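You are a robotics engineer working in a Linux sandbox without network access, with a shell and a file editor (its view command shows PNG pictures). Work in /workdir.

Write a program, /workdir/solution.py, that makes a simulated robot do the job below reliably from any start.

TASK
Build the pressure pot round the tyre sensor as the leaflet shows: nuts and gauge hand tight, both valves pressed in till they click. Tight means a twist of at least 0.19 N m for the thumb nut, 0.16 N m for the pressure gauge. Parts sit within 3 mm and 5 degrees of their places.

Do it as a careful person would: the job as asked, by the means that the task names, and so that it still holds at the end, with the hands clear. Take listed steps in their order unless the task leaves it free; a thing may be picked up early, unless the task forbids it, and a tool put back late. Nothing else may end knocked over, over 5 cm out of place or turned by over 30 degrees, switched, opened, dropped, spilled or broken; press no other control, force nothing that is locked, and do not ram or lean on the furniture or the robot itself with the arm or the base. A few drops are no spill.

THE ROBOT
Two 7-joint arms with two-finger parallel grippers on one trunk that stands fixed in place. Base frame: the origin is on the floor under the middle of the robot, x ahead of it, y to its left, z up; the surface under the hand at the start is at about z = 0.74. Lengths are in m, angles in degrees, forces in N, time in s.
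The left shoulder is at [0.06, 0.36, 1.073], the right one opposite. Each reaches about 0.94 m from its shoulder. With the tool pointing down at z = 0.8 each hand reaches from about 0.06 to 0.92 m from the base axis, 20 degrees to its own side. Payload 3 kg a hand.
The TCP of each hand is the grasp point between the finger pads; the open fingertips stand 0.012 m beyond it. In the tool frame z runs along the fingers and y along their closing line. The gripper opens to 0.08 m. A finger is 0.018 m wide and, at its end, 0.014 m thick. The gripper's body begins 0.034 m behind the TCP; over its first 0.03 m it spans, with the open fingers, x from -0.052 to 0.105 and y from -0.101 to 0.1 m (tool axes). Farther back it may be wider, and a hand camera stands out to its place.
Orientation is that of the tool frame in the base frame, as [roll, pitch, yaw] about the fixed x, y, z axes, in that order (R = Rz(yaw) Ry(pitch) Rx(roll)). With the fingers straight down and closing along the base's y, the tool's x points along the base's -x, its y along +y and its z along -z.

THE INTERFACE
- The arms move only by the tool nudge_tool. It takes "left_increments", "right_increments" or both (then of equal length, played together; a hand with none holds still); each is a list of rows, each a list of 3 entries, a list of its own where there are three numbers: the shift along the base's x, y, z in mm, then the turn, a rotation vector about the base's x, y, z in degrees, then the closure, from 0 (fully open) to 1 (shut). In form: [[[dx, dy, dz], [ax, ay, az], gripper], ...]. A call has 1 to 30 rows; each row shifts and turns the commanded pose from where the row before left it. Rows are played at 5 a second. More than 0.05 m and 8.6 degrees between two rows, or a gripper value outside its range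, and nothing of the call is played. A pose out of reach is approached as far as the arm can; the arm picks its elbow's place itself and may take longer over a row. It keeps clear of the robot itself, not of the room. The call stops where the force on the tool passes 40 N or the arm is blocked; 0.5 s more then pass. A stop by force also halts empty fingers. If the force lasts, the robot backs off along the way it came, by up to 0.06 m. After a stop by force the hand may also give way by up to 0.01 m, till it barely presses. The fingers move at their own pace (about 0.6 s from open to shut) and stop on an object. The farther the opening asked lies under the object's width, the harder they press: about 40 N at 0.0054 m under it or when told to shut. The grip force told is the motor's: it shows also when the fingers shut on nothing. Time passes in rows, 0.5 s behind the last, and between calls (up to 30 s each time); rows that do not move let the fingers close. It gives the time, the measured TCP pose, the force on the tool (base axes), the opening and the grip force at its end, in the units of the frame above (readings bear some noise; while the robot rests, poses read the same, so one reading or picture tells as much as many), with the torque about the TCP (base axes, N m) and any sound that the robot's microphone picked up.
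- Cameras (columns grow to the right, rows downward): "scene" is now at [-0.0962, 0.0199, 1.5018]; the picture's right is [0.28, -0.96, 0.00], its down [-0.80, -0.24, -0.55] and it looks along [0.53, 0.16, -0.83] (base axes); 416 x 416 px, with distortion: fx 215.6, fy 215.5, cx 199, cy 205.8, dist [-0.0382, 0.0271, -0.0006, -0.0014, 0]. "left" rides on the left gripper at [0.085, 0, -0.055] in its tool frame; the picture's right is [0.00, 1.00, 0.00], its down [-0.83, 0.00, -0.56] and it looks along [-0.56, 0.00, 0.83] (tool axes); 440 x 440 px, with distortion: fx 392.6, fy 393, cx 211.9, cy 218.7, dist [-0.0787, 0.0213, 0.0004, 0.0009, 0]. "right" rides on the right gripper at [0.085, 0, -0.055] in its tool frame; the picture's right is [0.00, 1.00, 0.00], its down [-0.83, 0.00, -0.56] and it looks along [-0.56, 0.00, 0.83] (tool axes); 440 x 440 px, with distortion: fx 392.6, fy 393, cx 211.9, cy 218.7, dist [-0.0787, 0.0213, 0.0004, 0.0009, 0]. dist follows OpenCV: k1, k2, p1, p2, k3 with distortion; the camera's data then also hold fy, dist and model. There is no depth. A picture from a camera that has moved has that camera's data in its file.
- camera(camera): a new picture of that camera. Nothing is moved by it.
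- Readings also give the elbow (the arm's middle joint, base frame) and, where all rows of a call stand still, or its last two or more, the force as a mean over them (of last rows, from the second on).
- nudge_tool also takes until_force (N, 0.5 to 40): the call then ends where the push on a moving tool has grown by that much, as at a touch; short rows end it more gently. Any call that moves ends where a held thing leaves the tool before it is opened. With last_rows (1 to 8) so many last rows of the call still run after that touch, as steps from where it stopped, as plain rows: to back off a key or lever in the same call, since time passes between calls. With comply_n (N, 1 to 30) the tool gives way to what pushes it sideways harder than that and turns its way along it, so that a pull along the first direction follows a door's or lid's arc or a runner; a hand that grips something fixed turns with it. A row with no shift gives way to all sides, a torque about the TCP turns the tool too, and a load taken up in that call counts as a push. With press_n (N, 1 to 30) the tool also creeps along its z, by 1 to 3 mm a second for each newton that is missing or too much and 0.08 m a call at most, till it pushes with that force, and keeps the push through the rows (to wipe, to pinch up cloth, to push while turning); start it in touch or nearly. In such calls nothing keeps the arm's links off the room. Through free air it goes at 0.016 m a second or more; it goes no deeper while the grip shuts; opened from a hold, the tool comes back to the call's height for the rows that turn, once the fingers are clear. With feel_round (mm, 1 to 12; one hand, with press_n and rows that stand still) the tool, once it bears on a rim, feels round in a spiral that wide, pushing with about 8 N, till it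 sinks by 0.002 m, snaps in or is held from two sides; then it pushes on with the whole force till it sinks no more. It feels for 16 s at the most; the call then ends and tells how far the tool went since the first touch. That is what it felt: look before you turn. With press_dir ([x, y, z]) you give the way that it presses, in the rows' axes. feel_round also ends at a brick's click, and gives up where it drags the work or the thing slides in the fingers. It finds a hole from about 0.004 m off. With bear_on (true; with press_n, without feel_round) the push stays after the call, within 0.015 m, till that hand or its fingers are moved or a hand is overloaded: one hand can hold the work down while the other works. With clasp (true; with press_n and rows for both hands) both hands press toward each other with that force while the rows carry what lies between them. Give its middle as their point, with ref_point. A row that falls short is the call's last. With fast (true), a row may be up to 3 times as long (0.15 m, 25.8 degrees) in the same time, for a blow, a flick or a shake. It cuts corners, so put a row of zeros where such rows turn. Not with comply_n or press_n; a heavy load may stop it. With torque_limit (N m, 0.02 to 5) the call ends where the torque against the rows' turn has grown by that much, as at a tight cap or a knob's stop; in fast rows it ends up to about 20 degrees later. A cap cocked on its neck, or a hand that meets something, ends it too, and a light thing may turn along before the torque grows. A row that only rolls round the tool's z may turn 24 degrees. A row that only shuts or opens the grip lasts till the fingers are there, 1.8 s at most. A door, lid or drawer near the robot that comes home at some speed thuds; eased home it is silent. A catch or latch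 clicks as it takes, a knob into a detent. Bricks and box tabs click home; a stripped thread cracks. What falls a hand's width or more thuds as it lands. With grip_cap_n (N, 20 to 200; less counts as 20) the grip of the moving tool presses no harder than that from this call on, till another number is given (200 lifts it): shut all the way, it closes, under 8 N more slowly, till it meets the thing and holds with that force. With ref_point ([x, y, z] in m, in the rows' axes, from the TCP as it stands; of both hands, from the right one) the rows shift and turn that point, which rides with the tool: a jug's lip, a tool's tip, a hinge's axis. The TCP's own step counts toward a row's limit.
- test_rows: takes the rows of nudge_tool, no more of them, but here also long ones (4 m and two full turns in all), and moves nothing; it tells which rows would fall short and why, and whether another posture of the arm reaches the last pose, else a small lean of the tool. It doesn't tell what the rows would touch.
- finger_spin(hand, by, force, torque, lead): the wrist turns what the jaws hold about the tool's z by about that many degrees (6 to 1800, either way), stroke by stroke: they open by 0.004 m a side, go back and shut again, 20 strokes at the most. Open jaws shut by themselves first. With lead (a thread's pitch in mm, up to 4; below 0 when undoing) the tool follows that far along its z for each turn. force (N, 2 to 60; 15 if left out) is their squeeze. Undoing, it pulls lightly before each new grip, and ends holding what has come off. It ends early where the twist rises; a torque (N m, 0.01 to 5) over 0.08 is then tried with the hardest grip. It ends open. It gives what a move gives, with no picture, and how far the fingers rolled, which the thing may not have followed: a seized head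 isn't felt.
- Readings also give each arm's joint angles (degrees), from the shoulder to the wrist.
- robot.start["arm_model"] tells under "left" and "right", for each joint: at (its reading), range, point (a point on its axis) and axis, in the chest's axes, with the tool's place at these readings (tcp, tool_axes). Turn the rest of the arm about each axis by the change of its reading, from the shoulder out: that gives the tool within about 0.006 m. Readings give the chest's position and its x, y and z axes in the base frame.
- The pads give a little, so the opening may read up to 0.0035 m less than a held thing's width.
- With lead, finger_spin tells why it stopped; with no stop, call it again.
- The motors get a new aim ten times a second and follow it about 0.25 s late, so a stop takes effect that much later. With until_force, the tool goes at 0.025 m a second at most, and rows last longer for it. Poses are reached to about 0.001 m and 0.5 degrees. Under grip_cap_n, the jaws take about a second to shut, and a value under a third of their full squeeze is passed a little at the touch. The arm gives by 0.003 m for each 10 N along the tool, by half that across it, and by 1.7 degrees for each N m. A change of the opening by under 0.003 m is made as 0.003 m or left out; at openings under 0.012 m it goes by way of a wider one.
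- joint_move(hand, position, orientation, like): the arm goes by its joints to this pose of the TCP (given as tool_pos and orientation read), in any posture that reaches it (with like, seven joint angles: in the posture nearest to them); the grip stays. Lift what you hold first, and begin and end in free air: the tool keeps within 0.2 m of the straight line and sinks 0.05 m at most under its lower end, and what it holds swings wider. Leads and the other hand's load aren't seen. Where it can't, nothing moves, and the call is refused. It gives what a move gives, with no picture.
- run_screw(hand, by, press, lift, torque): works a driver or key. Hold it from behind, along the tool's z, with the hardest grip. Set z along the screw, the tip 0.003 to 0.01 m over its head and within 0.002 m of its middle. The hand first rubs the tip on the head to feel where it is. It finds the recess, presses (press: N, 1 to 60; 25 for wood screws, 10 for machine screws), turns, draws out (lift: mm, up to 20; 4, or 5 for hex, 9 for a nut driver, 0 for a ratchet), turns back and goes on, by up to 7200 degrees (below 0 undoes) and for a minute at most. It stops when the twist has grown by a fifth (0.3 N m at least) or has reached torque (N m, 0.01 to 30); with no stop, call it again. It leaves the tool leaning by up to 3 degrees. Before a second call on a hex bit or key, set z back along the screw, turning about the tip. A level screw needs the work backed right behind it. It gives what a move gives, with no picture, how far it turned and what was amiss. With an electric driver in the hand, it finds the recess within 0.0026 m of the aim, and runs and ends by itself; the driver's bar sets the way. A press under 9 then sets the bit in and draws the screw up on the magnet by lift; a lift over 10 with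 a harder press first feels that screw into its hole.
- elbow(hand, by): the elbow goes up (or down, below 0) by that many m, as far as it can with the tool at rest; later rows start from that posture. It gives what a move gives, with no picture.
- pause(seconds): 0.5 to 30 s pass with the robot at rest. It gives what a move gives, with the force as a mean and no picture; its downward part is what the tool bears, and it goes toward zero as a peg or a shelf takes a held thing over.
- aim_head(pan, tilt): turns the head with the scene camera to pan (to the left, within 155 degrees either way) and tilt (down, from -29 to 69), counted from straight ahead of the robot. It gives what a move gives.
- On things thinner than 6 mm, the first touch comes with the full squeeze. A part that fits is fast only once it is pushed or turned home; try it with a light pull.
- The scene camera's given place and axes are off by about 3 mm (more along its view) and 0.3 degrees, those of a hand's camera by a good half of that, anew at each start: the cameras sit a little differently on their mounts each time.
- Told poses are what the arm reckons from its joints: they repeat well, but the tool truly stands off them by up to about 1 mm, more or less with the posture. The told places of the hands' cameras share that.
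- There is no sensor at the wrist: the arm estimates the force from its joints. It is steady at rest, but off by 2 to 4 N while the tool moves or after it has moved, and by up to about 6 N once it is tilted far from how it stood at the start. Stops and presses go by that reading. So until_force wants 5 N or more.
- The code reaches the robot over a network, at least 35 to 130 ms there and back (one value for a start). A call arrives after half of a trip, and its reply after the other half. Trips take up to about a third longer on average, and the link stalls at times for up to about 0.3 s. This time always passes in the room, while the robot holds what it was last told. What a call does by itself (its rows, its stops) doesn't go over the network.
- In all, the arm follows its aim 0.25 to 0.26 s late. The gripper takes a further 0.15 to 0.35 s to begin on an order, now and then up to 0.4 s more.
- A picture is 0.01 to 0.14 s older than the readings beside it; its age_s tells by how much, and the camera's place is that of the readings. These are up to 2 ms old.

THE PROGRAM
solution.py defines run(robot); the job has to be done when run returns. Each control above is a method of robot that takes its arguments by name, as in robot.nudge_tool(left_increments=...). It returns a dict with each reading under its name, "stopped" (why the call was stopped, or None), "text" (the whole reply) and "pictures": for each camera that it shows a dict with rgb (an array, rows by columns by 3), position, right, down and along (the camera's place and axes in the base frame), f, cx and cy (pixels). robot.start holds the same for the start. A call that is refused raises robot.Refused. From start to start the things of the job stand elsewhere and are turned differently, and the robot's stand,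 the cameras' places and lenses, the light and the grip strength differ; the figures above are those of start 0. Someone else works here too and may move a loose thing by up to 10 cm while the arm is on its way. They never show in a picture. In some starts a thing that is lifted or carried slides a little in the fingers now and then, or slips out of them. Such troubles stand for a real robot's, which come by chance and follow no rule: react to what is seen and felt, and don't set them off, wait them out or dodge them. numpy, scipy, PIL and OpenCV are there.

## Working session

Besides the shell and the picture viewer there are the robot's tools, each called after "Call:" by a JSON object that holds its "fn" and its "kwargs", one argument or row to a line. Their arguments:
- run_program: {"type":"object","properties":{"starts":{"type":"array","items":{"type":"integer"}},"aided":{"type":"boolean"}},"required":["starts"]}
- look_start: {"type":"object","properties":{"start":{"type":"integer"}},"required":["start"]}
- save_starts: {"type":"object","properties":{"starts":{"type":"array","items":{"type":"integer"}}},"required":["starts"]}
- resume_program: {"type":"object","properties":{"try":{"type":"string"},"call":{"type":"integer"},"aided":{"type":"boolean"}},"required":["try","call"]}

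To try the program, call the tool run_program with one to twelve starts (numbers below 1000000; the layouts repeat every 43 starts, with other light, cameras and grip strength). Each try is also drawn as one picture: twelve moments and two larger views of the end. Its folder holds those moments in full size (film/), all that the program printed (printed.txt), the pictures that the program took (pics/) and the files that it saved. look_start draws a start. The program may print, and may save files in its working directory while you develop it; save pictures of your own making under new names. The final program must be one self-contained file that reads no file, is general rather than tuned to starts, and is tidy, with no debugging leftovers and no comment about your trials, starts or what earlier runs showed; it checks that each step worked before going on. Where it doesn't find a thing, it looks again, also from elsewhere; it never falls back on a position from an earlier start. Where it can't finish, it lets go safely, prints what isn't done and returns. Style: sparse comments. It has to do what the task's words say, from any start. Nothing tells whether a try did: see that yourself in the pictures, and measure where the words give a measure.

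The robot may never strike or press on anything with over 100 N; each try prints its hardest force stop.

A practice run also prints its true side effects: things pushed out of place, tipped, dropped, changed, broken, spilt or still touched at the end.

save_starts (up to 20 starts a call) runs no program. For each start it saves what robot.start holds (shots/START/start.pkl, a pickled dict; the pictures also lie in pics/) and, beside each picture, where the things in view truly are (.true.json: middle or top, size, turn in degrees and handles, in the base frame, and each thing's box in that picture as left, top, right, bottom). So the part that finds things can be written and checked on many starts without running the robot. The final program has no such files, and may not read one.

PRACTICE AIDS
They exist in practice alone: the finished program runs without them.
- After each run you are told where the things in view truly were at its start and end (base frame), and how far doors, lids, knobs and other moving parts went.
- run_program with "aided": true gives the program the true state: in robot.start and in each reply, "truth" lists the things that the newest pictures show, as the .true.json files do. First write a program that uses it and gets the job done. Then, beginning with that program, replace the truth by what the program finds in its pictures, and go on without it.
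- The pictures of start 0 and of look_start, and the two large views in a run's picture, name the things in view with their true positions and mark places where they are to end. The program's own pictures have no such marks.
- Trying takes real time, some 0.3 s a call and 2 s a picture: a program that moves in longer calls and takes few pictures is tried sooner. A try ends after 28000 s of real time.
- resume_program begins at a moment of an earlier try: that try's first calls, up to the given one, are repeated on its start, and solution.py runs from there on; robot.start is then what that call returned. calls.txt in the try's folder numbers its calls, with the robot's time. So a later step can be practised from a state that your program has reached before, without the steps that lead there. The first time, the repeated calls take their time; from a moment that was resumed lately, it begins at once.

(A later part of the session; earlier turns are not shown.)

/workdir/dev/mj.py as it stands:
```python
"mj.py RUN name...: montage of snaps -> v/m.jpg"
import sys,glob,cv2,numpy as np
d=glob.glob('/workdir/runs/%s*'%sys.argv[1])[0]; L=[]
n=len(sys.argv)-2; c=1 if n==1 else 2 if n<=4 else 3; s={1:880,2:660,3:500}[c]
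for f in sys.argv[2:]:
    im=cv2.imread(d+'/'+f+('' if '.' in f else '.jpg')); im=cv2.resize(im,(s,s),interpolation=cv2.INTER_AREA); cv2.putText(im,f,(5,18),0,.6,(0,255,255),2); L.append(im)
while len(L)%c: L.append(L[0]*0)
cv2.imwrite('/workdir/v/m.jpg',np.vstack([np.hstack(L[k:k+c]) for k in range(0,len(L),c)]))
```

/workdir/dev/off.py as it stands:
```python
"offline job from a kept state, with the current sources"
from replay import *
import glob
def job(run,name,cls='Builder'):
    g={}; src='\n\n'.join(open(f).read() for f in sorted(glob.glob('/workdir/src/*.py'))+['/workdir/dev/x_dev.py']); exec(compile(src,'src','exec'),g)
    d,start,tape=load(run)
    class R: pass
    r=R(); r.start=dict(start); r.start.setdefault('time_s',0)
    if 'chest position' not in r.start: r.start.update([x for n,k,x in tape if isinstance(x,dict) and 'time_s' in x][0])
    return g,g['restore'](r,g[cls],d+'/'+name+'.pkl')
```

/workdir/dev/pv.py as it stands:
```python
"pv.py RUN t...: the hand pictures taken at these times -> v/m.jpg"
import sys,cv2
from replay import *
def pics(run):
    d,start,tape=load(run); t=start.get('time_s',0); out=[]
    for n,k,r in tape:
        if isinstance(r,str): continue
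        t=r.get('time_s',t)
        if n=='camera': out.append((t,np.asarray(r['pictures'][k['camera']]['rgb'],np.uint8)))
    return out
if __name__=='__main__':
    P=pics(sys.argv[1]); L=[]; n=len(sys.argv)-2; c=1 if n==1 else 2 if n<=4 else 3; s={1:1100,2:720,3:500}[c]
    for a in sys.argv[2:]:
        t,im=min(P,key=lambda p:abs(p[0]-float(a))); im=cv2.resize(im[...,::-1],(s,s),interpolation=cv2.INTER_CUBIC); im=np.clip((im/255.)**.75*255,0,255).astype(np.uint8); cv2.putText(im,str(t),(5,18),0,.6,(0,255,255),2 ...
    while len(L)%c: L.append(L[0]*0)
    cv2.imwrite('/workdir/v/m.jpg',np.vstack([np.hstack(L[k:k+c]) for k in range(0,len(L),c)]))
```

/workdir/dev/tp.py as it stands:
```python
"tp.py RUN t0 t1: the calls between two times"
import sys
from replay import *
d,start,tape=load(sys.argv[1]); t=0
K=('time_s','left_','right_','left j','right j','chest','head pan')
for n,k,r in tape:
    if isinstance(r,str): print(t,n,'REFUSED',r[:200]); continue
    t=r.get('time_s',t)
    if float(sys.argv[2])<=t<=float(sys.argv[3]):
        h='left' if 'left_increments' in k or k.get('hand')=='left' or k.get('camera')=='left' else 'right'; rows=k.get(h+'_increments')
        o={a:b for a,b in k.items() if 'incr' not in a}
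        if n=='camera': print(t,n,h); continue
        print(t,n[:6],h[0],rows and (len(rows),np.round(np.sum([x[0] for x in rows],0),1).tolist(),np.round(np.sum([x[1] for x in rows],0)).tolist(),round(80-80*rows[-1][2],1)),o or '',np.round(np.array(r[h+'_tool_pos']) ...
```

```bash
cd /workdir; cat src/a_geom.py src/b_models.py
```

```text
import contextlib
import copy
import itertools

import cv2
import numpy as np
from scipy import ndimage
from scipy.spatial.transform import Rotation

# Lengths are in mm, angles in degrees, poses are 4 x 4 matrices in the base frame.
X, Y, Z = np.eye(3)
TABLE_Z, BOARD_Z = 740.0, 751.0
DOWN = np.diag([-1.0, 1.0, -1.0])


def unit(v):
    v = np.asarray(v, float)
    return v / (np.linalg.norm(v, axis=-1, keepdims=True) + 1e-12)


def turn(axis, angle=1.0):
    return Rotation.from_rotvec(np.asarray(axis, float) * angle, degrees=True).as_matrix()


def rotvec(R):
    return Rotation.from_matrix(R).as_rotvec(degrees=True)


def pose(p=(0, 0, 0), R=np.eye(3)):
    T = np.eye(4)
    T[:3, :3], T[:3, 3] = R, p
    return T


def flat(x, y, z, yaw=0.0):
    return pose((x, y, z), turn(Z, yaw))


def inv(T):
    return pose(-T[:3, :3].T @ T[:3, 3], T[:3, :3].T)


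def apply(T, P):
    return np.asarray(P, float) @ T[:3, :3].T + T[:3, 3]


def shifted(T, d):
    return pose(T[:3, 3] + d, T[:3, :3])


def yaw_of(v):
    return float(np.degrees(np.arctan2(v[1], v[0])))


def heading(yaw):
    return np.array([np.cos(np.radians(yaw)), np.sin(np.radians(yaw)), 0.0])


def wrap(a, period=360.0):
    return (a + period / 2) % period - period / 2


def angle(a, b):
    return float(np.degrees(np.arccos(np.clip(unit(a) @ unit(b), -1, 1))))


def swing(a, b):
    """The smallest rotation that takes direction a to b."""
    axis = np.cross(unit(a), unit(b))
    if np.linalg.norm(axis) < 1e-9:
        axis = np.cross(a, X if abs(unit(a)[0]) < 0.9 else Y)
    return turn(unit(axis), angle(a, b))


def gap(a, b):
    return float(np.linalg.norm(np.asarray(a)[:2] - np.asarray(b)[:2]))


class Round:
    """A cylinder, bored or not, along the z of its own frame."""

    def __init__(self, r, z0, z1, bore=0.0, at=None, rims="tb", wall=True, holes="tb", arcs=None, colour="grey"):
        self.r, self.z0, self.z1, self.bore = r, z0, z1, bore
        self.at = np.eye(4) if at is None else at
        self.wall, self.arcs, self.colour, self.glass = wall, arcs, colour, colour in ("teal", None)
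        ends = {"t": z1, "b": z0}
        self.circles = [(r, ends[e]) for e in rims] + [(bore, ends[e]) for e in holes if bore]
        ring = np.array([heading(a) for a in range(0, 360, 15)])
        self.corners = np.vstack([r * ring + z * Z for z in (z0, z1)])
        self.mouths = [bore * ring + z * Z for z in (z0, z1) if bore]

    def lines(self, eye, step):
        P, D = [np.zeros((0, 3))], [np.zeros((0, 3))]
        for r, z in self.circles:
            a = np.linspace(0, 2 * np.pi, max(12, int(2 * np.pi * r / step)), endpoint=False)
            if self.arcs and r == self.r:
                a = a[self.arcs(np.degrees(a))]
            P.append(np.c_[r * np.cos(a), r * np.sin(a), np.full(len(a), z)])
            D.append(np.c_[-np.sin(a), np.cos(a), np.zeros(len(a))])
        far = np.hypot(eye[0], eye[1])
        if self.wall and far > self.r:
            n = max(1, int((self.z1 - self.z0) / step))
            z = self.z0 + (np.arange(n) + 0.5) * (self.z1 - self.z0) / n
            for side in (-1, 1):
                a = np.arctan2(eye[1], eye[0]) + side * np.arccos(self.r / far)
                P.append(np.c_[np.full(n, self.r * np.cos(a)), np.full(n, self.r * np.sin(a)), z])
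                D.append(np.tile(Z, (n, 1)))
        return np.vstack(P), np.vstack(D)

    def hides(self, P, eye, margin):
        d = eye - P
        dz = np.where(abs(d[:, 2]) < 1e-6, 1e-6, d[:, 2])
        ta, tb = (self.z0 - margin - P[:, 2]) / dz, (self.z1 + margin - P[:, 2]) / dz
        lo, hi = np.maximum(np.minimum(ta, tb), 0), np.minimum(np.maximum(ta, tb), 1)
        p, d = P[:, :2], d[:, :2]
        near = np.clip(-(p * d).sum(1) / ((d * d).sum(1) + 1e-9), lo, np.maximum(lo, hi))
        r_lo, r_hi, r_near = (np.linalg.norm(p + t[:, None] * d, axis=1) for t in (lo, hi, near))
        return (lo < hi) & (r_near < self.r + margin) & (np.maximum(r_lo, r_hi) > self.bore - margin)

    def distance(self, P):
        rho = np.hypot(P[..., 0], P[..., 1])
        dr = np.maximum(rho - self.r, self.bore - rho) if self.bore else rho - self.r
        dz = np.maximum(P[..., 2] - self.z1, self.z0 - P[..., 2])
        return np.hypot(np.maximum(dr, 0), np.maximum(dz, 0)) + np.minimum(np.maximum(dr, dz), 0)

    def shell(self, step):
        rings = [(self.r, z) for z in np.linspace(self.z0, self.z1, int((self.z1 - self.z0) / step) + 2)]
        rings += [(r, z) for r in np.arange(self.bore, self.r, step) for z in (self.z0, self.z1)]
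        P = []
        for r, z in rings:
            a = np.linspace(0, 2 * np.pi, max(8, int(2 * np.pi * r / step)), endpoint=False)
            P.append(np.c_[r * np.cos(a), r * np.sin(a), np.full(len(a), z)])
        return np.vstack(P)


class Block:
    """A box whose upright edges may be rounded."""

    mouths = ()

    def __init__(self, xs, ys, zs, corner=0.0, at=None, rims="tb", colour="grey"):
        self.lo, self.hi = np.array([xs, ys, zs], float).T
        self.at = np.eye(4) if at is None else at
        self.corner, self.rims, self.colour, self.glass = corner, rims, colour, colour is None
        ring = self.outline(corner / 2)[0] if corner else np.array([[x, y, 0] for x in xs for y in ys])
        self.corners = np.vstack([ring + z * Z for z in zs])

    def outline(self, step):
        c, (x0, y0, _), (x1, y1, _) = self.corner, self.lo, self.hi
        hubs = np.array([[x1 - c, y1 - c, 0], [x0 + c, y1 - c, 0], [x0 + c, y0 + c, 0], [x1 - c, y0 + c, 0]])
        P, D = [], []
        for k in range(4):
            n = int(c * np.pi / 2 / step)
            for a in 90 * k + (np.arange(n) + 0.5) * 90 / max(n, 1):
                P.append([hubs[k] + c * heading(a)])
                D.append([heading(a + 90)])
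            side = hubs[(k + 1) % 4] - hubs[k]
            n = int(np.linalg.norm(side) / step)
            P.append(hubs[k] + c * heading(90 * k + 90) + np.outer((np.arange(n) + 0.5) / max(n, 1), side))
            D.append(np.tile(unit(side), (n, 1)))
        return np.vstack(P), np.vstack(D)

    def lines(self, eye, step):
        if not self.rims:
            return np.zeros((0, 3)), np.zeros((0, 3))
        P, D = self.outline(step)
        ends = {"t": self.hi[2], "b": self.lo[2]}
        return np.vstack([P + ends[e] * Z for e in self.rims]), np.vstack([D] * len(self.rims))

    def hides(self, P, eye, margin):
        if self.corner:
            t = np.linspace(0, 1, 25) ** 2 * np.linalg.norm(self.hi - self.lo)
            return (self.distance(P[:, None] + unit(eye - P)[:, None] * t[:, None]) < margin).any(1)
        d = np.where(abs(eye - P) < 1e-6, 1e-6, eye - P)
        ta, tb = (self.lo - margin - P) / d, (self.hi + margin - P) / d
        return np.maximum(np.minimum(ta, tb).max(1), 0) < np.minimum(np.maximum(ta, tb).min(1), 1)

    def distance(self, P):
        q = abs(P - (self.lo + self.hi) / 2) - (self.hi - self.lo) / 2
        a, b = q[..., 0] + self.corner, q[..., 1] + self.corner
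        dr = np.hypot(np.maximum(a, 0), np.maximum(b, 0)) + np.minimum(np.maximum(a, b), 0) - self.corner
        return np.hypot(np.maximum(dr, 0), np.maximum(q[..., 2], 0)) + np.minimum(np.maximum(dr, q[..., 2]), 0)

    def shell(self, step):
        axes = [np.linspace(a, b, max(2, int(np.ceil((b - a) / step)) + 1)) for a, b in zip(self.lo, self.hi)]
        P = np.stack(np.meshgrid(*axes, indexing="ij"), -1).reshape(-1, 3)
        return P[((P == self.lo) | (P == self.hi)).any(1)]


class Wire:
    """Edges to be seen, with no body."""

    glass = True

    def __init__(self, points):
        self.points, self.at = np.array(points, float), np.eye(4)

    def lines(self, eye, step):
        P, D = [], []
        for a, b in zip(self.points, self.points[1:]):
            n = max(1, int(np.linalg.norm(b - a) / step))
            P.append(a + np.outer((np.arange(n) + 0.5) / n, b - a))
            D.append(np.tile(unit(b - a), (n, 1)))
        return np.vstack(P), np.vstack(D)


def hidden(P, eye, bodies, margin):
    """Which points the (shape, pose) pairs hide from the eye."""
    out = np.zeros(len(P), bool)
    for shape, T in bodies:
        for piece in shape:
            if not piece.glass:
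                back = inv(T @ piece.at)
                out |= piece.hides(apply(back, P), apply(back, eye), margin)
    return out


def distance(P, bodies):
    out = np.full(np.shape(P)[:-1], 1e4)
    for shape, T in bodies:
        for piece in shape:
            out = np.minimum(out, piece.distance(apply(inv(T @ piece.at), P)))
    return out


def shell(shape, step):
    return np.vstack([apply(piece.at, piece.shell(step)) for piece in shape])


def placed(shape, T):
    """The shape as it lies in a frame where its pose is T."""
    pieces = [copy.copy(piece) for piece in shape]
    for piece in pieces:
        piece.at = T @ piece.at
    return pieces
ROD_RADIUS, ROD_TOP, PLATE_TOP, DISC_TOP, SOCKET_TOP = 61.0, 106.0, 16.0, 26.0, 30.0
SEAL_HEIGHT, TUBE_HEIGHT, LID_PLATE, LID_TOP, WASHER_HEIGHT = 5.0, 55.0, 8.0, 28.0, 3.0
LID_LEVEL = PLATE_TOP + 2 * SEAL_HEIGHT + TUBE_HEIGHT
RODS = [ROD_RADIUS * heading(a) for a in (0, 120, 240)]
SOCKETS = {"safety valve": np.array([-78.0, -55.0, SOCKET_TOP]), "filler valve": np.array([-78.0, 55.0, SOCKET_TOP])}
VALVE_STEM, GAUGE_STEM, BRACKET_HEIGHT = 11.7, 10.0, 6.0
STEM = pose((14.5, 0, 8.3), turn(Y, 69.7))

SHAPES = {
    "base": [Block((-96.6, 77.3), (-79.4, 79.4), (2.3, PLATE_TOP - 0.3), colour="blue"), Block((-94, 75), (-77, 77), (0, 2), rims="", colour=None),
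             Round(46.7, PLATE_TOP, 22, rims="t", wall=False), Round(45.6, 22, DISC_TOP, rims="t", wall=False),
             Block((-23.5, 11.5), (-36, 36), (DISC_TOP, DISC_TOP + BRACKET_HEIGHT), rims="", colour=None),
             Round(10.8, PLATE_TOP, SOCKET_TOP - 0.2, 3.7, pose(SOCKETS["safety valve"] * [1, 1, 0]), holes="t", colour="red"),
             Round(10.8, PLATE_TOP, SOCKET_TOP - 0.2, 6.05, pose(SOCKETS["filler valve"] * [1, 1, 0]), holes="t", colour="brass"),
             *[Round(2.95, PLATE_TOP, ROD_TOP - 1.3, at=pose(p), rims="") for p in RODS],
             *[Round(2.15, ROD_TOP - 1.3, ROD_TOP - 0.3, at=pose(p), rims="t", wall=False) for p in RODS]],
    "safety valve": [Round(3.4, 0, 11.5, rims="b"), Round(7.8, 11.5, 29.5, rims="b", colour="red"),
                     Round(9.75, 29.5, 37.2, colour="red")],
    "filler valve": [Round(4.8, 0, 11.6, rims="b", colour="brass"), Round(8.8, 11.6, 27.6, colour="brass"),
                     Round(6, 27.6, 29.5, rims="", wall=False, colour="brass"), Round(3.6, 29.5, 47.3, rims="t", colour="brass")],
    "sensor": [Block((-14.5, 14.5), (-33, 33), (0.1, 13.1), 8, colour="black"), Block((-8.1, 8.1), (3.8, 26.1), (13.4, 13.41), rims="t"),
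               Round(6.7, 3, 20, at=STEM, rims="t"), Round(4.4, 20, 31, at=STEM, rims="", wall=False),
               Round(3.7, 31, 37.5, at=STEM, colour="brass")],
    "seal": [Round(56.4, 0.3, SEAL_HEIGHT - 0.6, 48.3, colour="red")],
    "tube": [Round(54.45, 0, TUBE_HEIGHT - 1, 48.4, colour="teal")],
    "lid": [Round(56.9, 0.2, LID_PLATE - 0.3, arcs=lambda a: abs(wrap(a, 120)) > 11.5),
            Round(16.1, LID_PLATE - 0.3, LID_TOP - 0.8, 6.35, holes="t"),
            *[Round(12, 0.2, LID_PLATE - 0.3, 3.45, flat(*p, yaw_of(p)), arcs=lambda a: abs(wrap(a)) < 112) for p in RODS]],
    "washer": [Round(8.8, 0, WASHER_HEIGHT, 3.8)],
    "nut": [Round(7.4, 0, 5, 3.1, rims="b", colour="brass"), Round(12.6, 5, 14.3, 3.4, colour="black")],
    "gauge": [Round(5, 0, 18.5, rims="b", colour="brass"), Round(24.9, 18.5, 34.7, colour="black"), Round(25.3, 34.7, 39.8, rims="t"),
              Round(22.4, 39.8, 39.81, rims="t", wall=False)],
}

# The board's frame lies on its top face, x away from the robot.
PEGS = [np.array([-35.0, y, 8.0]) for y in (-150, -205, -260)]
HOLDERS = [Round(12.2, 0, 14.3, 4.3, flat(-75, -330, 0), holes="t"), Round(13.6, 0, 14.3, 5.6, flat(0, -330, 0), holes="t"),
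           Round(13.6, 0, 14.3, 5.6, flat(95, -330, 0), holes="t")]
RAILS = [Block((x - 60, x + 60), (y + s - 2.5, y + s + 2.5), (0, 8), rims="t")
         for x, y in ((85, 330), (-65, 330), (80, -190)) for s in (-30, 30)]
BOARD = [Block((-165, 165), (-400, 400), (TABLE_Z - BOARD_Z, 0), rims="t"), *HOLDERS, *RAILS,
         *[Round(5.5, 0, 8, at=pose(p * [1, 1, 0]), rims="", wall=False) for p in PEGS]]
FLOOR = [Block((x, x + 100), (y, y + 200), (-1, 0)) for x in (-299, -199, -99) for y in range(-700, 700, 200)]
# The leaflet's frame lies on the table at the middle of its front foot.
LEAFLET = [Block((-8, 100), (-222, 222), (0, 290), at=pose(R=turn(Y, 20)))]

MOUNT = pose((85, 0, -54.45), np.array([Y, -unit([0.8266, 0, 0.5628]), unit([-0.5628, 0, 0.8266])]).T)
PAD_OUTLINE = np.array([
    [9.81, 8.74, -2.06], [9.82, 8.52, 9.22], [9.68, -1.95, 9.11], [1.66, 0.23, 13.06], [1.49, 0.29, 11.02],
    [-3.29, 0.22, 13.18], [-8.02, 0.21, 11.98], [-10.3, 0.5, 7.39], [-6.39, 0.48, 2.37], [-9.46, 0.25, 1.98],
    [-6.73, -0.85, -5.9], [-7.22, 7.55, -5.82]])
TIP = 12.0
PALM = [Block((-23.5, 23.5), (-103, 103), (-70, -34)), Block((-31, 31), (-103, 103), (-120, -70)),
        Block((-53, -23), (-19, 19), (-80, -41)),
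        Block((-20, 20), (-18, 18), (-26, 1), at=MOUNT @ pose(R=turn(Z, 90))),
        Block((23, 80), (-7, 7), (-100, -70)), Round(47, -260, -107)]


def fingers(opening):
    half = opening / 2
    return [Block((-w, w), sorted((s * (half + a), s * (half + b))), zs)
            for s in (-1, 1) for w, a, b, zs in ((9, 0, 14.5, (-6, TIP)), (10, 7, 21, (-16, -6)), (11, 11, 27, (-34, -16)))]


def pad_outlines(opening):
    return [Wire((PAD_OUTLINE + Y * opening / 2) * [1, s, 1]) for s in (-1, 1)]
```

```bash
cd /workdir; cat src/c_vision.py src/d_detect.py
```

```text
class View:
    """A picture with its camera; a hand's view also knows where the tool and the fingers were."""

    def __init__(self, picture, arm=None):
        u, _, vt = np.linalg.svd(np.array([picture["right"], picture["down"], picture["along"]], float).T)
        self.told = pose(1000 * np.array(picture["position"], float), u @ vt)
        self.camera = self.told
        self.focal = np.array([picture["f"], picture.get("fy", picture["f"])], float)
        self.centre = np.array([picture["cx"], picture["cy"]], float)
        self.dist = np.array(picture.get("dist", np.zeros(5)), float)
        self.rgb = np.asarray(picture["rgb"], np.float32)
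        self.size = np.array(self.rgb.shape[1::-1])
        self.arm, self.covers, self.shades = arm, [], None
        if arm:
            self.tool, self.opening = self.told @ inv(MOUNT), arm.opening
            self.camera, self.covers = self.tool @ arm.mount, [(fingers(self.opening), self.tool)]
        r, g, b = cv2.split(cv2.GaussianBlur(self.rgb, (0, 0), 0.7) / np.median(self.rgb, axis=(0, 1)).clip(1)
                            * np.median(self.rgb[..., 1]))
        tones = cv2.merge([(r + g + b) / 3, 1.5 * (r - g), 1.5 * (b - g)])
        self.slopes = [cv2.Scharr(tones, cv2.CV_32F, k, 1 - k) / 32 for k in (1, 0)]
        self.light = cv2.GaussianBlur(tones[..., 0], (0, 0), 2)
        self.grain = float(np.median(np.linalg.norm(self.slopes[0], axis=-1)))

    @property
    def eye(self):
        return self.camera[:3, 3]

    def from_tool(self):
        """The same view with the tool's frame for the world."""
        view = copy.copy(self)
        view.camera, view.covers = self.arm.mount, [(fingers(self.opening), np.eye(4))]
        return view

    def project(self, P):
        q = (np.asarray(P, float) - self.eye) @ self.camera[:3, :3]
        depth = np.maximum(q[..., 2], 1.0)
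        x, y = np.clip(q[..., 0] / depth, -2, 2), np.clip(q[..., 1] / depth, -2, 2)
        k1, k2, p1, p2, k3 = self.dist
        r = x * x + y * y
        return self.centre + self.focal * np.stack(
            [x * k + 2 * p1 * x * y + p2 * (r + 2 * x * x), y * k + p1 * (r + 2 * y * y) + 2 * p2 * x * y], -1)

    def rays(self, uv):
        K = np.array([[self.focal[0], 0, self.centre[0]], [0, self.focal[1], self.centre[1]], [0, 0, 1]])
        xy = cv2.undistortPoints(np.asarray(uv, float).reshape(-1, 1, 2), K, self.dist)[:, 0]
        return unit(np.c_[xy, np.ones(len(xy))] @ self.camera[:3, :3].T)

    def on_level(self, uv, z):
        d = self.rays(uv)
        return self.eye + d * ((z - self.eye[2]) / np.minimum(d[:, 2], -1e-3))[:, None]

    def inside(self, uv, margin=3):
        return ((uv > margin) & (uv < self.size - 1 - margin)).all(-1)

    def edge_strength(self, uv, normal):
        """Contrast across the given normals at these pixels, against the picture's grain."""
        u, v = (np.ascontiguousarray(uv[..., k], np.float32) for k in (0, 1))
        gx, gy = (cv2.remap(s, u, v, cv2.INTER_CUBIC) for s in self.slopes)
        nx, ny = normal[..., 0, None], normal[..., 1, None]
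        across = np.linalg.norm(gx * nx + gy * ny, axis=-1)
        along = np.linalg.norm(gy * nx - gx * ny, axis=-1)
        return np.maximum(across - 0.7 * along, 0)


class Trace:
    """The visible edges of a posed shape in one view, and the picture's edges along their normals."""

    def __init__(self, view, shape, T, reach, covers=(), spacing=3.0):
        step = spacing * np.linalg.norm(T[:3, 3] - view.eye) / view.focal[0]
        P, D = [], []
        for piece in shape:
            at = T @ piece.at
            p, d = piece.lines(apply(inv(at), view.eye), step)
            P.append(apply(at, p))
            D.append(d @ at[:3, :3].T)
        P, D = np.vstack(P), np.vstack(D)
        keep = view.inside(view.project(P))
        P, D = P[keep], D[keep]
        keep = ~(hidden(P, view.eye, [(shape, T), *covers], -0.15) | hidden(P, view.eye, view.covers, 0.7))
        P, D = P[keep], D[keep]
        uv = view.project(P)
        jac = np.stack([(view.project(P + 0.1 * e) - uv) / 0.1 for e in (X, Y, Z)], -1)
        tangent = unit(np.einsum("nij,nj->ni", jac, D))
        self.view, self.P, self.uv = view, P, uv
        self.normal = np.c_[-tangent[:, 1], tangent[:, 0]]
        self.pull = np.einsum("ni,nij->nj", self.normal, jac)
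        self.light = view.light[uv[:, 1].astype(int), uv[:, 0].astype(int)]
        self.offsets = np.arange(-reach, reach + 0.1, 0.5)
        if not len(P):
            self.profile = np.zeros((0, len(self.offsets)))
            return
        at = uv[:, None] + self.normal[:, None] * self.offsets[:, None]
        normal = np.broadcast_to(self.normal[:, None], at.shape)
        self.profile = sum(view.edge_strength(at + k * tangent[:, None], normal) for k in (-1, 0, 1)) / 3

    def peaks(self):
        e = self.profile
        left, mid, right = e[:, :-2], e[:, 1:-1], e[:, 2:]
        top = (mid >= left) & (mid > right)
        place = self.offsets[1:-1] + 0.25 * np.clip((left - right) / np.minimum(left - 2 * mid + right, -1e-9), -1, 1)
        soft = 2 * self.view.grain + 0.015 * self.light[:, None]
        return place, top * mid ** 2 / (mid ** 2 + soft ** 2)

    def match(self, shift, width):
        """For each edge point, the likely offset of its edge in the picture and how sure that is."""
        place, weight = self.peaks()
        w = weight * np.exp(-0.5 * ((place - shift[:, None]) / width) ** 2)
        total = w.sum(1)
        return (w * place).sum(1) / (total + 1e-9), total / (total + 0.25)

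    def support(self, width):
        place, weight = self.peaks()
        return (weight * np.exp(-0.5 * (place / width) ** 2)).max(1, initial=0)

    def about(self, centre):
        return np.c_[self.pull, np.radians(np.cross(self.P - centre, self.pull))]


def moved(T, x):
    return pose(T[:3, 3] + x[:3], turn(x[3:]) @ T[:3, :3])


def fit(views, shape, T, spread, widths=(3.0, 1.5, 0.8), covers=(), spacing=3.0):
    """Pull a shape onto the edges in the views. spread: how far each shift and turn may be off."""
    prior = np.diag(1 / np.square(np.asarray(spread, float) + 1e-4))
    start = T
    for width in widths:
        traces = [Trace(v, shape, T, 2.5 * width + 2, covers, spacing) for v in views]
        jac = [t.about(T[:3, 3]) for t in traces]
        off = np.r_[T[:3, 3] - start[:3, 3], rotvec(T[:3, :3] @ start[:3, :3].T)]
        x = np.zeros(6)
        for _ in range(4):
            H, g = prior.copy(), -prior @ off
            for t, J in zip(traces, jac):
                target, sure = t.match(J @ x, width)
                Jw = J.T * sure / (2 * width) ** 2
                H += Jw @ J
                g += Jw @ target
            x = np.linalg.solve(H, g)
        T = moved(T, x)
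    return T, support(views, shape, T, covers, spacing)


def support(views, shape, T, covers=(), spacing=3.0, width=0.8):
    """The share of the shape's visible edges that the views bear out."""
    s = np.concatenate([Trace(v, shape, T, 2 * width + 1.5, covers, spacing).support(width) for v in views])
    return float(s.sum() / (len(s) + 3))


def find_mount(view):
    """Where the camera really sits on its hand, from the outline of the open finger pads."""
    bare = copy.copy(view)
    bare.camera, bare.covers = MOUNT, []
    T, share = max((fit([bare], pad_outlines(view.opening), pose(depth * MOUNT[:3, 2]), [2, 2, 2, 0.1, 0.1, 0.1],
                        (8, 5, 3, 1.5, 0.8, 0.8), spacing=2) for depth in (0, -4, 4)), key=lambda found: found[1])
    return inv(T) @ MOUNT, share
COLOURS = ("grey", "red", "brass", "blue", "teal", "black")


def ramp(x, low, high):
    return np.clip((x - low) / (high - low), 0, 1)


def tints(view):
    """Red and blue against green at each pixel; shadows hardly change them."""
    logs = np.log(cv2.GaussianBlur(view.rgb, (0, 0), 0.9) + 2)
    return logs[..., [0, 2]] - logs[..., 1:2]


def board_tint(view, board):
    uv = np.mgrid[4:view.size[0]:6, 4:view.size[1]:6].reshape(2, -1).T
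    uv = uv[(abs(apply(inv(board), view.on_level(uv, BOARD_Z))[:, :2]) < [150, 385]).all(1)]
    seen = tints(view)[uv[:, 1], uv[:, 0]]
    tint = np.median(seen[seen[:, 1] <= np.median(seen[:, 1])], 0)
    for _ in range(4):
        tint = np.median(seen[np.linalg.norm(seen - tint, axis=1) < 0.06], 0)
    return tint


def colours(view):
    """How far each pixel has each of the parts' colours."""
    if view.shades is None:
        r, b = np.moveaxis(tints(view) - view.arm.tint, -1, 0)
        red, blue = ramp(r + 0.3 * np.minimum(b, 0), 0.25, 0.5), ramp(b - r, 0.4, 0.5)
        teal = ramp(-r - 0.37 * b, 0.03, 0.07) * ramp(b, -0.1, -0.03) * (1 - ramp(b, 0.16, 0.24))
        brass = ramp(-b - 1.5 * np.maximum(r, 0) - 4 / (view.light + 1), 0.02, 0.17)
        grey = ramp(b, 0.03, 0.13) * (1 - red) * (1 - blue) * (1 - teal)
        light = cv2.GaussianBlur(view.rgb.mean(-1), (0, 0), 0.9) + 2
        dark = ramp(np.log(cv2.morphologyEx(light, cv2.MORPH_CLOSE, np.ones((91, 91), np.uint8)) / light), 0.45, 0.9)
        black = np.maximum(grey, dark * (1 - red) * (1 - brass) * (1 - blue) * ramp(b - r, -0.45, -0.15))
        view.shades = np.stack([grey, red, brass, blue, teal, black], -1).astype(np.float32)
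    return view.shades


def paint(view, bodies, size, origin=0.0, scale=1.0):
    """An image of the bodies that holds the number of each one's colour, counted from one."""
    image = np.zeros(size[::-1], np.uint8)

    def fill(canvas, P, value):
        hull = cv2.convexHull(((view.project(P) - origin) * scale * 16).clip(-1e6, 1e6).astype(np.int32))
        return cv2.fillConvexPoly(canvas, hull, value, cv2.LINE_8, 4)

    pieces = [(piece, T @ piece.at) for shape, T in bodies for piece in shape if piece.colour]
    for piece, at in sorted(pieces, key=lambda item: apply(item[1], item[0].corners)[:, 2].mean()):
        corners = apply(at, piece.corners)
        corners = corners[(corners - view.eye) @ view.camera[:3, 2] > 5]
        if len(corners) < 3:
            continue
        solid = fill(np.zeros_like(image), corners, 1)
        if piece.mouths:
            near, far = (fill(np.zeros_like(image), apply(at, mouth), 1) for mouth in piece.mouths)
            solid &= ~(near & far)
        image[solid > 0] = COLOURS.index(piece.colour) + 1
    return image


def unexplained(view, bodies):
    """The pixels that neither the fingers nor these bodies take up."""
    taken = paint(view, [*view.covers, *bodies], tuple(view.size))
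    return (cv2.dilate(taken, np.ones((5, 5), np.uint8)) == 0).astype(np.float32)


class Window:
    """The colours round a place in one view, for laying a shape's silhouette over them."""

    def __init__(self, view, kind, centre, free, slack=0.0):
        self.view, self.kind = view, kind
        density = view.focal[0] / np.linalg.norm(centre - view.eye)
        radius = 1.2 * RADII[kind] + 9
        self.scale = min(2.0, 50 / (radius * density))
        self.half, self.slack = int(radius * density * self.scale), int(slack * density * self.scale)
        self.rim = cv2.getStructuringElement(cv2.MORPH_ELLIPSE, (2 * int(6 * density * self.scale) + 1,) * 2)
        self.middle = view.project(centre)
        reach = self.half + self.slack
        grid = (self.middle + np.moveaxis(np.mgrid[-reach:reach + 1, -reach:reach + 1][::-1], 0, -1) / self.scale).astype(np.float32)
        self.free = cv2.remap(free, grid, None, cv2.INTER_LINEAR)
        own = sorted({COLOURS.index(piece.colour) for piece in SHAPES[kind] if piece.colour})
        self.shades = {k + 1: cv2.remap(colours(view)[..., k], grid, None, cv2.INTER_LINEAR) * self.free for k in own}
        self.stray = np.max(list(self.shades.values()), 0)

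    def scores(self, T):
        """The overlap of silhouette and colours for each shift within the slack."""
        image = paint(self.view, [(SHAPES[self.kind], T)], (2 * self.half + 1,) * 2, self.middle - self.half / self.scale, self.scale)
        body = (image > 0).astype(np.float32)

        def total(picture, mask):
            return cv2.matchTemplate(picture, mask.astype(np.float32), cv2.TM_CCORR)

        right = sum(total(shade, image == k) for k, shade in self.shades.items())
        return right / (0.4 * total(self.free, body) + 0.6 * body.sum() + total(self.stray, cv2.dilate(body, self.rim) - body) + 1)

    def best(self, T):
        scores = self.scores(T)
        row, column = np.unravel_index(scores.argmax(), scores.shape)
        centre = apply(T, MIDDLES[self.kind])
        there = self.view.on_level(self.view.project(centre) + (np.array([column, row]) - self.slack) / self.scale, centre[2])[0]
        return float(scores.max()), shifted(T, there - centre)


def directions(n):
    k = np.arange(n) + 0.5
    z = 1 - 2 * k / n
    return [np.sqrt(1 - h * h) * heading(137.508 * a) + h * Z for a, h in zip(k, z)]


MIDDLES = {kind: Z * (shell(shape, 5)[:, 2].max() / 2 if kind != "base" else DISC_TOP) for kind, shape in SHAPES.items()}
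RADII = {kind: np.linalg.norm(shell(shape, 5) - MIDDLES[kind], axis=1).max() for kind, shape in SHAPES.items()}
TUMBLES = [np.eye(3), turn(X, 180)] + [swing(Z, d) for d in directions(170)]
ATTITUDES = {kind: [np.eye(3)] for kind in SHAPES} | {kind: TUMBLES for kind in ("safety valve", "filler valve", "nut")} | {
    kind: [turn(Z, a) for a in range(0, period, 6)] for kind, period in (("base", 360), ("sensor", 360), ("lid", 120))}
# How each kind shows from above: its main colour in a ring of these radii, this high over the board.
SIGNS = {"base": ("blue", 55, 78, 16), "seal": ("red", 48, 57, 10), "tube": ("teal", 48, 55, 54), "lid": ("grey", 0, 57, 14),
         "gauge": ("grey", 0, 25, 42), "sensor": ("black", 0, 22, 10), "safety valve": ("red", 0, 11, 8),
         "filler valve": ("brass", 0, 11, 8), "nut": ("black", 0, 12, 8), "washer": ("grey", 3, 9, 10)}
TILTS = {"safety valve": 12, "filler valve": 12, "nut": 12, "sensor": 10, "gauge": 2, "seal": 0.6, "washer": 1, "lid": 1}
LIFTS = {"seal": 8, "lid": 8, "washer": 8, "gauge": 3}


def resting(kind, R, place, world):
    """The pose of a thing that lies at this place in this attitude."""
    corners = (np.vstack([apply(piece.at, piece.corners) for piece in SHAPES[kind]]) - MIDDLES[kind]) @ R.T + [*place[:2], 0]
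    ground = BOARD_Z if kind == "base" else world.ground(corners)
    height = (ground - corners[:, 2]).max()
    height = max(height, BOARD_Z - corners[:, 2].min() + LIFTS[kind]) if kind in LIFTS else height
    return pose(np.array([*place[:2], height]) - R @ MIDDLES[kind], R)


def spots(kind, views, frees, world, count):
    """The likeliest places for a kind of thing on and round the board."""
    colour, inner, outer, level = SIGNS[kind]
    grid = apply(world.board, np.moveaxis(np.mgrid[-280:320:2.0, -600:600:2.0, level:level + 1], 0, -1)[:, :, 0])
    total, weight = np.zeros((2, *grid.shape[:2]), np.float32)
    for view, free in zip(views, frees):
        uv = view.project(grid).astype(np.float32)
        central = np.exp(-np.square((uv - view.centre) / view.focal).sum(-1) * 12)
        total += cv2.remap(colours(view)[..., COLOURS.index(colour)] * free, uv, None, cv2.INTER_LINEAR) * central
        weight += cv2.remap(np.ones_like(free), uv, None, cv2.INTER_LINEAR) * central
    reach = int(0.65 * outer + 3)
    r = 2 * np.hypot(*np.mgrid[-reach:reach + 1, -reach:reach + 1])
    ring, beyond = (r >= inner) & (r <= outer), (r > 1.1 * outer + 2) & (r <= 2 * reach)
    vote = cv2.filter2D(total / (weight + 1e-4), -1, ring / ring.sum() - 0.7 * beyond / beyond.sum())
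    peaks = np.argwhere((vote == ndimage.maximum_filter(vote, int(outer) + 3)) & (vote > 0.12))
    return [grid[i, j] for i, j in sorted(peaks, key=lambda peak: -vote[tuple(peak)])[:count]]


def guess(kind, view, free, place, world, slack):
    """The pose near this place whose silhouette suits the colours best, and its overlap."""
    window = Window(view, kind, apply(resting(kind, np.eye(3), place, world), MIDDLES[kind]), free, slack)
    return max((window.best(resting(kind, R, place, world)) for R in ATTITUDES[kind]), key=lambda found: found[0])


def overlap(kind, T, views, frees):
    return float(np.mean([Window(v, kind, apply(T, MIDDLES[kind]), free).scores(T).max() for v, free in zip(views, frees)]))


def centred(T, windows):
    """The pose shifted so that the silhouette lies on its colours in every window, and the mean overlap."""
    middle = MIDDLES[windows[0].kind]
    centre = apply(T, middle)
    H, g, scores = 0.02 * np.eye(3), 0.02 * centre, []
    for window in windows:
        score, there = window.best(T)
        ray = unit(apply(there, middle) - window.view.eye)
        across = (np.eye(3) - np.outer(ray, ray)) * score ** 2
        H, g = H + across, g + across @ window.view.eye
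        scores.append(score)
    return shifted(T, np.linalg.solve(H, g) - centre), np.mean(scores)


def refit(kind, T, views, spread, covers=(), widths=(3.0, 1.5, 0.8)):
    """Fit a kind of thing to the edges, turning it about its middle."""
    middle = pose(MIDDLES[kind])
    found, share = fit(views, placed(SHAPES[kind], inv(middle)), T @ middle, spread, widths, covers, 2.0)
    return found @ inv(middle), share


def locate(kind, views, last, world, skip, slack):
    """The pose of a thing near its last one, with how well its colours and its edges bear it out."""
    frees = [unexplained(view, world.showing(skip)) for view in views]
    T = guess(kind, views[0], frees[0], apply(last, MIDDLES[kind]), world, slack)[1]
    T = centred(T, [Window(view, kind, apply(T, MIDDLES[kind]), free, 12) for view, free in zip(views, frees)])[0]
    starts = [T]
    if ATTITUDES[kind] is TUMBLES:
        centre = apply(T, MIDDLES[kind])
        windows = [Window(view, kind, centre, free, 5) for view, free in zip(views, frees)]
        tries = sorted((centred(pose(centre - R @ MIDDLES[kind], R), windows) for R in TUMBLES), key=lambda t: -t[1])[:60]
        tries.sort(key=lambda t: -t[1] - 2 * support(views, SHAPES[kind], t[0], width=2.0))
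        starts = [T for T, _ in tries[:6]] + [resting(kind, np.eye(3), centre, world)]
    tilt = TILTS.get(kind, 0.3)
    found = []
    for T in starts + [last]:
        T, share = refit(kind, T, views, [2, 2, 2, tilt, tilt, max(tilt, 4)], world.bodies(skip), (4, 3, 2, 1.2, 0.8))
        found.append((T, overlap(kind, T, views, frees), share))
    return max(found, key=lambda fitted: fitted[1] + 2 * fitted[2])


def search(kind, views, world, skip=(), count=1):
    """Poses of things of a kind that the views show and that are not accounted for yet."""
    frees = [unexplained(view, world.showing(skip)) for view in views]
    found = []
    for place in spots(kind, views, frees, world, 2 * count + 3):
        k = min(range(len(views)), key=lambda k: np.linalg.norm(views[k].project(place) - views[k].size * [0.5, 0.42]))
        found.append(guess(kind, views[k], frees[k], place, world, 8 + 0.3 * RADII[kind]))
    chosen = []
    for score, T in sorted(found, key=lambda item: -item[0]):
        if len(chosen) < count and all(gap(T[:3, 3], U[:3, 3]) > RADII[kind] for _, U in chosen):
            chosen.append((score, T))
    return chosen


def paleness(view):
    """High for the board and the paper, low for wood."""
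    return tints(view) @ np.float32([-1, 1])


def rectangle(depth, width):
    return Block((-depth / 2, depth / 2), (-width / 2, width / 2), (0, 0)).outline(25)


def find_sheet(views, contrasts, outline, frame, ranges, steps):
    """The place and yaw at which an outline stands out best from its surroundings."""
    edge, along = outline
    for step in steps:
        pitches = (step, step, step / 5)
        places = np.stack(np.meshgrid(*[np.arange(a, b + 0.01, d) for (a, b), d in zip(ranges, pitches)]), -1).reshape(-1, 3)
        turns = turn(np.outer(places[:, 2], Z)).transpose(0, 2, 1)
        bands = [apply(frame, edge + inset * np.cross(Z, along)) @ turns + places[:, None] * [1, 1, 0] for inset in (step + 2, -step - 2)]
        total, count = 0, 0
        for view, contrast in zip(views, contrasts):
            inner, outer = (ndimage.map_coordinates(contrast, np.moveaxis(view.project(band), -1, 0)[::-1], order=1, cval=np.nan)
                            for band in bands)
            total += np.nansum(np.tanh((inner - outer) / 0.1), 1)
            count += np.isfinite(inner - outer).sum(1)
        scores = total / np.maximum(count, len(edge) / 2)
        best = places[scores.argmax()]
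        ranges = [(c - 1.5 * d, c + 1.5 * d) for c, d in zip(best, pitches)]
    return flat(best[0], best[1], 0, best[2]), float(scores.max())


def find_furniture(view):
    """The board and the leaflet in the head's picture, and how well the worse of them shows."""
    pale = paleness(view)
    board, board_score = find_sheet([view], [pale], rectangle(330, 800), pose(BOARD_Z * Z),
                                    [(350, 850), (-250, 400), (-14, 14)], (14, 5, 2))
    x, y, _ = board[:3, 3]
    face = pose(TABLE_Z * Z, turn(Y, -70)) @ pose((141, 0, 0))
    leaflet, leaflet_score = find_sheet([view], [pale + 0.3 * np.log(view.light + 2)], rectangle(282, 420), face,
                                        [(x + 150, x + 380), (y - 200, y + 200), (-17, 17)], (14, 5, 2))
    return shifted(board, BOARD_Z * Z), shifted(leaflet, TABLE_Z * Z), min(board_score, leaflet_score)


def refine_board(views, board):
    ranges = [(c - d, c + d) for c, d in zip((*board[:2, 3], yaw_of(board[:3, 0])), (24, 24, 3))]
    contrasts = [np.where(unexplained(view, []) > 0, paleness(view), np.nan) for view in views]
    rough, _ = find_sheet(views, contrasts, rectangle(330, 800), pose(BOARD_Z * Z), ranges, (6, 2))
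    return fit(views, BOARD, shifted(rough, BOARD_Z * Z), [3, 3, 0, 0, 0, 0.5], (3, 1.5), spacing=5)[0]


def find_brink(views, board):
    """The table's front edge, with the dark floor beyond it."""
    x, y, _ = apply(board, [-165, 0, 0])
    line = Wire([[0, 450, 0], [0, -450, 0]]).lines(None, 20)
    contrasts = [np.where(unexplained(view, []) > 0, 0.15 * np.log(view.light + 2), np.nan) for view in views]
    brink, score = find_sheet(views, contrasts, line, pose(TABLE_Z * Z), [(x - 150, x - 20), (y, y), (-10, 10)], (6, 2))
    return shifted(brink, TABLE_Z * Z) if score > 0.25 else flat(x - 130, y, TABLE_Z)
```

```bash
cd /workdir/dev; python3 tp.py 032_start51 452 460 | cut -c1-260; cat jq.py; python3 jq.py 032_start51 452 461; python3 tp.py 032_start44 505 530 | cut -c1-260;  python3 tp.py 032_start48 688 698 | cut -c1-300; ls ../runs/032_start44/07*
```

```text
453.0 nudge_ r (1, [0.0, 0.0, 0.0], [0.0, 0.0, 0.0], 0.0)  [740.5, -123.6, 782.7] F [-2.5, -2.8, 2.0] Tz 0.11 w 31.8 31.1 
454.4 nudge_ r (4, [0.0, 0.0, 30.0], [0.0, -0.0, 0.0], 0.0)  [740.1, -123.7, 812.4] F [-1.1, -0.8, -2.7] Tz -0.21 w 31.5 31.5 
458.5 nudge_ r (17, [-14.1, 226.3, 117.5], [1.0, -0.0, -120.0], 0.0)  [725.4, 93.9, 927.4] F [0.7, -0.8, -3.6] Tz -0.09 w 31.5 31.1 right hand out of reach, approached as far as the arm can: row 17 (row 17: the arm is stretched; short by 0.009 m and 4.0 degree
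459.2 nudge_ r (2, [1.3, 8.5, 3.0], [-0.0, -0.0, -4.0], 0.0)  [724.2, 95.3, 928.1] F [0.7, -0.6, -2.9] Tz 0.07 w 31.5 30.8 right hand out of reach, approached as far as the arm can: row 1 (row 1: the arm is stretched; short by 0.003 m and 1.0 degrees)
460.0 nudge_ r (2, [2.5, 7.1, 2.3], [-0.0, -0.0, -3.0], 0.0)  [723.6, 95.9, 928.8] F [-0.1, 0.3, -2.1] Tz 0.02 w 31.5 31.0 right hand out of reach, approached as far as the arm can: row 1 (row 1: the arm is stretched; short by 0.004 m and 1.0 degrees)
"jq.py RUN t0 t1: real joints against predicted ones"
import sys
from off import *
g={}; import glob
exec(compile('\n\n'.join(open(f).read() for f in sorted(glob.glob('/workdir/src/*.py'))+['/workdir/dev/x_dev.py']),'src','exec'),g)
d,start,tape=load(sys.argv[1]); t=0
import pickle
model=start.get('arm_model') or pickle.load(open(glob.glob(d+'/k*.pkl')[0],'rb'))['arm_model']
from scipy.spatial.transform import Rotation
prev={}
for n,k,r in tape:
    if isinstance(r,str) or 'time_s' not in r: continue
    t=r['time_s']
    if not float(sys.argv[2])<=t<=float(sys.argv[3]): continue
    for h in('left','right'):
        if h+'_increments' in k or k.get('hand')==h:
            ch=g['Chain'](model[h],g['pose'](1000*np.array(r['chest position']),np.array(r['chest axes']).T))
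            T=g['pose'](1000*np.array(r[h+'_tool_pos']),Rotation.from_euler('xyz',r[h+'_orientation'],degrees=True).as_matrix())
            q=np.array(r[h+'_joint angles'])
            if h in prev and abs(prev[h]-q).max()<6: continue
            prev[h]=q
            p,s=ch.postures(T[None])
            print('%5.0f'%t,h[0],n[:5],np.round(T[:3,3]).astype(int),'lean %2.0f'%g['angle'](T[:3,2],[0,0,-1]),'real',q.round().astype(int),'elb z',round(r[h+'_elbow'][2]*1000),'pred',p[0].round().astype(int),round(ch.forward(p)[2][0,3,2]))
print(model['right']['range'],model['right']['at'],model['left']['range'])
  453 r nudge [ 740 -124  783] lean  0 real [  -5   58   32   80  -36   51 -112] elb z 1179 pred [  15   53    5   82   -6   46 -126] 1200
  458 r nudge [725  94 927] lean  0 real [ 30  71  15  26 -14  83   3] elb z 1099 pred [31 69 10 31 -9 81  3] 1112
[[-164.0, 164.0], [-99.0, 99.0], [-164.0, 164.0], [6.0, 174.0], [-164.0, 164.0], [-33.0, 179.0], [-209.0, 119.0]] [8.94, 5.03, 5.37, 116.79, -0.6, 58.23, 14.56] [[-164.0, 164.0], [-99.0, 99.0], [-164.0, 164.0], [6.0, 174.0], [-164.0, 164.0], [-33.0, 179.0], [-209.0, 119.0]]
506.4 nudge_ r (1, [-0.5, 0.5, -10.2], [-5.0, -3.0, 0.0], 80.0)  [610.5, -83.4, 814.0] F [-0.6, -0.5, -0.5] Tz -0.01 w 80.0 0.1 
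506.4 camera right
508.0 nudge_ r (1, [0.0, 0.0, 0.0], [0.0, 0.0, 0.0], 27.6)  [610.4, -83.4, 814.1] F [-0.5, -0.5, -0.6] Tz 0.01 w 27.0 0.1 
508.9 nudge_ r (1, [-0.1, 0.2, -8.0], [-0.0, -0.0, 0.0], 27.6)  [610.4, -83.1, 806.1] F [1.2, -1.1, 0.9] Tz 0.12 w 27.0 0.0 
511.5 nudge_ r (10, [0.3, -0.4, -37.0], [0.0, -0.0, 0.0], 27.6) {'until_force': 9} [610.2, -82.5, 768.6] F [0.3, -0.6, 0.2] Tz 0.13 w 27.0 0.1 
512.3 nudge_ r (1, [0.1, -0.7, 0.4], [0.0, 0.0, -0.0], 27.6)  [610.0, -83.3, 769.7] F [1.3, -1.1, -0.6] Tz 0.07 w 27.0 0.1 
513.1 nudge_ r (1, [0.2, -0.1, -0.3], [0.0, 0.0, 0.0], 27.6)  [610.1, -83.4, 769.6] F [1.3, -1.1, -0.6] Tz 0.09 w 27.0 0.1 
514.1 nudge_ r (1, [0.0, 0.0, 0.0], [0.0, 0.0, 0.0], 0.0)  [610.1, -83.8, 769.1] F [-0.6, 1.1, 0.1] Tz 0.13 w 15.8 35.8 
515.6 nudge_ r (4, [0.0, 0.0, 30.0], [0.0, -0.0, 0.0], 0.0)  [610.5, -83.5, 799.4] F [-0.9, 1.0, -1.1] Tz 0.0 w 15.8 36.0 
518.5 nudge_ r (10, [97.3, 150.0, 79.3], [1.0, 0.0, -0.0], 0.0)  [707.8, 66.5, 879.2] F [0.0, 1.1, -0.3] Tz 0.04 w 15.8 36.0 
518.5 camera right
519.8 nudge_ r (1, [0.4, -3.1, -8.2], [1.0, -4.0, -0.0], 0.0)  [707.9, 63.6, 871.1] F [-0.3, 0.5, -1.6] Tz 0.07 w 15.8 35.7 
519.8 camera right
521.1 nudge_ r (1, [-0.1, -0.8, -0.3], [1.0, -6.0, 0.0], 0.0)  [709.0, 62.0, 869.7] F [0.5, -0.6, -0.1] Tz 0.04 w 15.8 36.2 
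522.0 nudge_ r (1, [-0.9, 0.3, 0.6], [0.0, 0.0, 0.0], 0.0)  [707.1, 63.4, 871.0] F [0.9, -1.0, -0.2] Tz 0.03 w 15.8 36.1 
522.8 nudge_ r (1, [0.5, -0.7, -0.3], [0.0, 0.0, 0.0], 0.0)  [707.7, 61.9, 870.3] F [0.3, 0.3, -0.7] Tz 0.06 w 15.8 35.9 
523.6 nudge_ r (1, [0.0, 0.4, 0.2], [0.0, 0.0, 0.0], 0.0)  [707.7, 61.9, 870.3] F [0.9, 0.3, -0.6] Tz 0.08 w 15.8 36.8 
525.4 nudge_ r (6, [0.0, 0.0, -7.7], [0.0, -0.0, -0.0], 0.0) {'until_force': 7} [707.7, 62.4, 864.7] F [-0.4, -1.2, 3.5] Tz 0.14 w 15.8 35.8 
526.8 nudge_ r (5, [0.0, 0.0, -12.1], [0.0, -0.0, -0.0], 0.0) {'until_force': 8} [708.6, 63.2, 864.8] F [-0.4, 0.3, 0.6] Tz 0.11 w 15.8 36.4 stopped in row 4 (right hand): the force on the tool changed by as much as was asked; the commanded pose now lies on th
528.0 nudge_ r (1, [0.0, 0.0, 0.0], [0.0, 0.0, 0.0], 24.6)  [707.5, 62.2, 864.6] F [0.5, -0.9, -1.5] Tz 0.15 w 24.8 0.1 
529.0 nudge_ r (2, [-2.5, -0.5, 13.8], [0.0, -0.0, -0.0], 24.6)  [704.6, 61.9, 877.9] F [-0.1, -1.4, -1.5] Tz 0.09 w 24.8 0.1 
689.5 nudge_ r (1, [0.0, 0.0, 0.0], [0.0, 0.0, 0.0], 27.6)  [527.6, -182.2, 814.6] F [0.6, -0.4, -0.7] Tz 0.13 w 28.1 0.0 
690.4 nudge_ r (1, [0.0, 0.1, -7.8], [-0.0, 0.0, 0.0], 27.6)  [527.8, -182.4, 806.6] F [0.9, 0.1, 1.3] Tz 0.18 w 28.1 0.0 
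692.9 nudge_ r (10, [-0.3, 0.1, -37.0], [-0.0, -0.0, -0.0], 27.6) {'until_force': 9} [528.0, -182.0, 769.9] F [1.8, -0.8, 0.1] Tz 0.26 w 28.1 0.0 
693.7 nudge_ r (1, [-0.9, 0.8, -0.1], [0.0, 0.0, 0.0], 27.6)  [526.8, -181.0, 769.7] F [1.8, -1.4, -0.5] Tz 0.15 w 28.1 0.1 
694.9 nudge_ r (1, [0.0, 0.0, 0.0], [0.0, 0.0, 0.0], 0.0)  [526.8, -180.9, 769.8] F [1.8, -1.4, -0.6] Tz 0.16 w 16.2 39.8 
696.5 nudge_ r (4, [0.0, 0.0, 30.0], [-0.0, -0.0, -0.0], 0.0)  [526.5, -181.4, 800.1] F [1.1, -1.1, -0.7] Tz -0.08 w 0.0 31.1 stopped in row 4 (right hand): the held thing left the tool; the commanded pose is now the measured one
697.7 nudge_ r (1, [0.0, 0.0, 0.0], [0.0, 0.0, 0.0], 8.0)  [526.6, -181.4, 800.0] F [1.1, -1.1, -0.5] Tz -0.06 w 7.9 0.0 
../runs/032_start44/07_518.jpg
../runs/032_start44/07_519.jpg
../runs/032_start44/07_in.jpg
```

```bash
cd /workdir; python3 dev/mj.py 032_start44 07_518 07_519 07_in; cp v/m.jpg v/m1.jpg; cd dev; python3 pv.py 032_start44 501 506.4 518.5 519.8; cd ..; python3 -c "
import cv2,numpy as np
a=cv2.imread('v/m.jpg'); cv2.imwrite('v/m.jpg',cv2.resize(a,(1200,1200)))"
```

```text
(no output)
```

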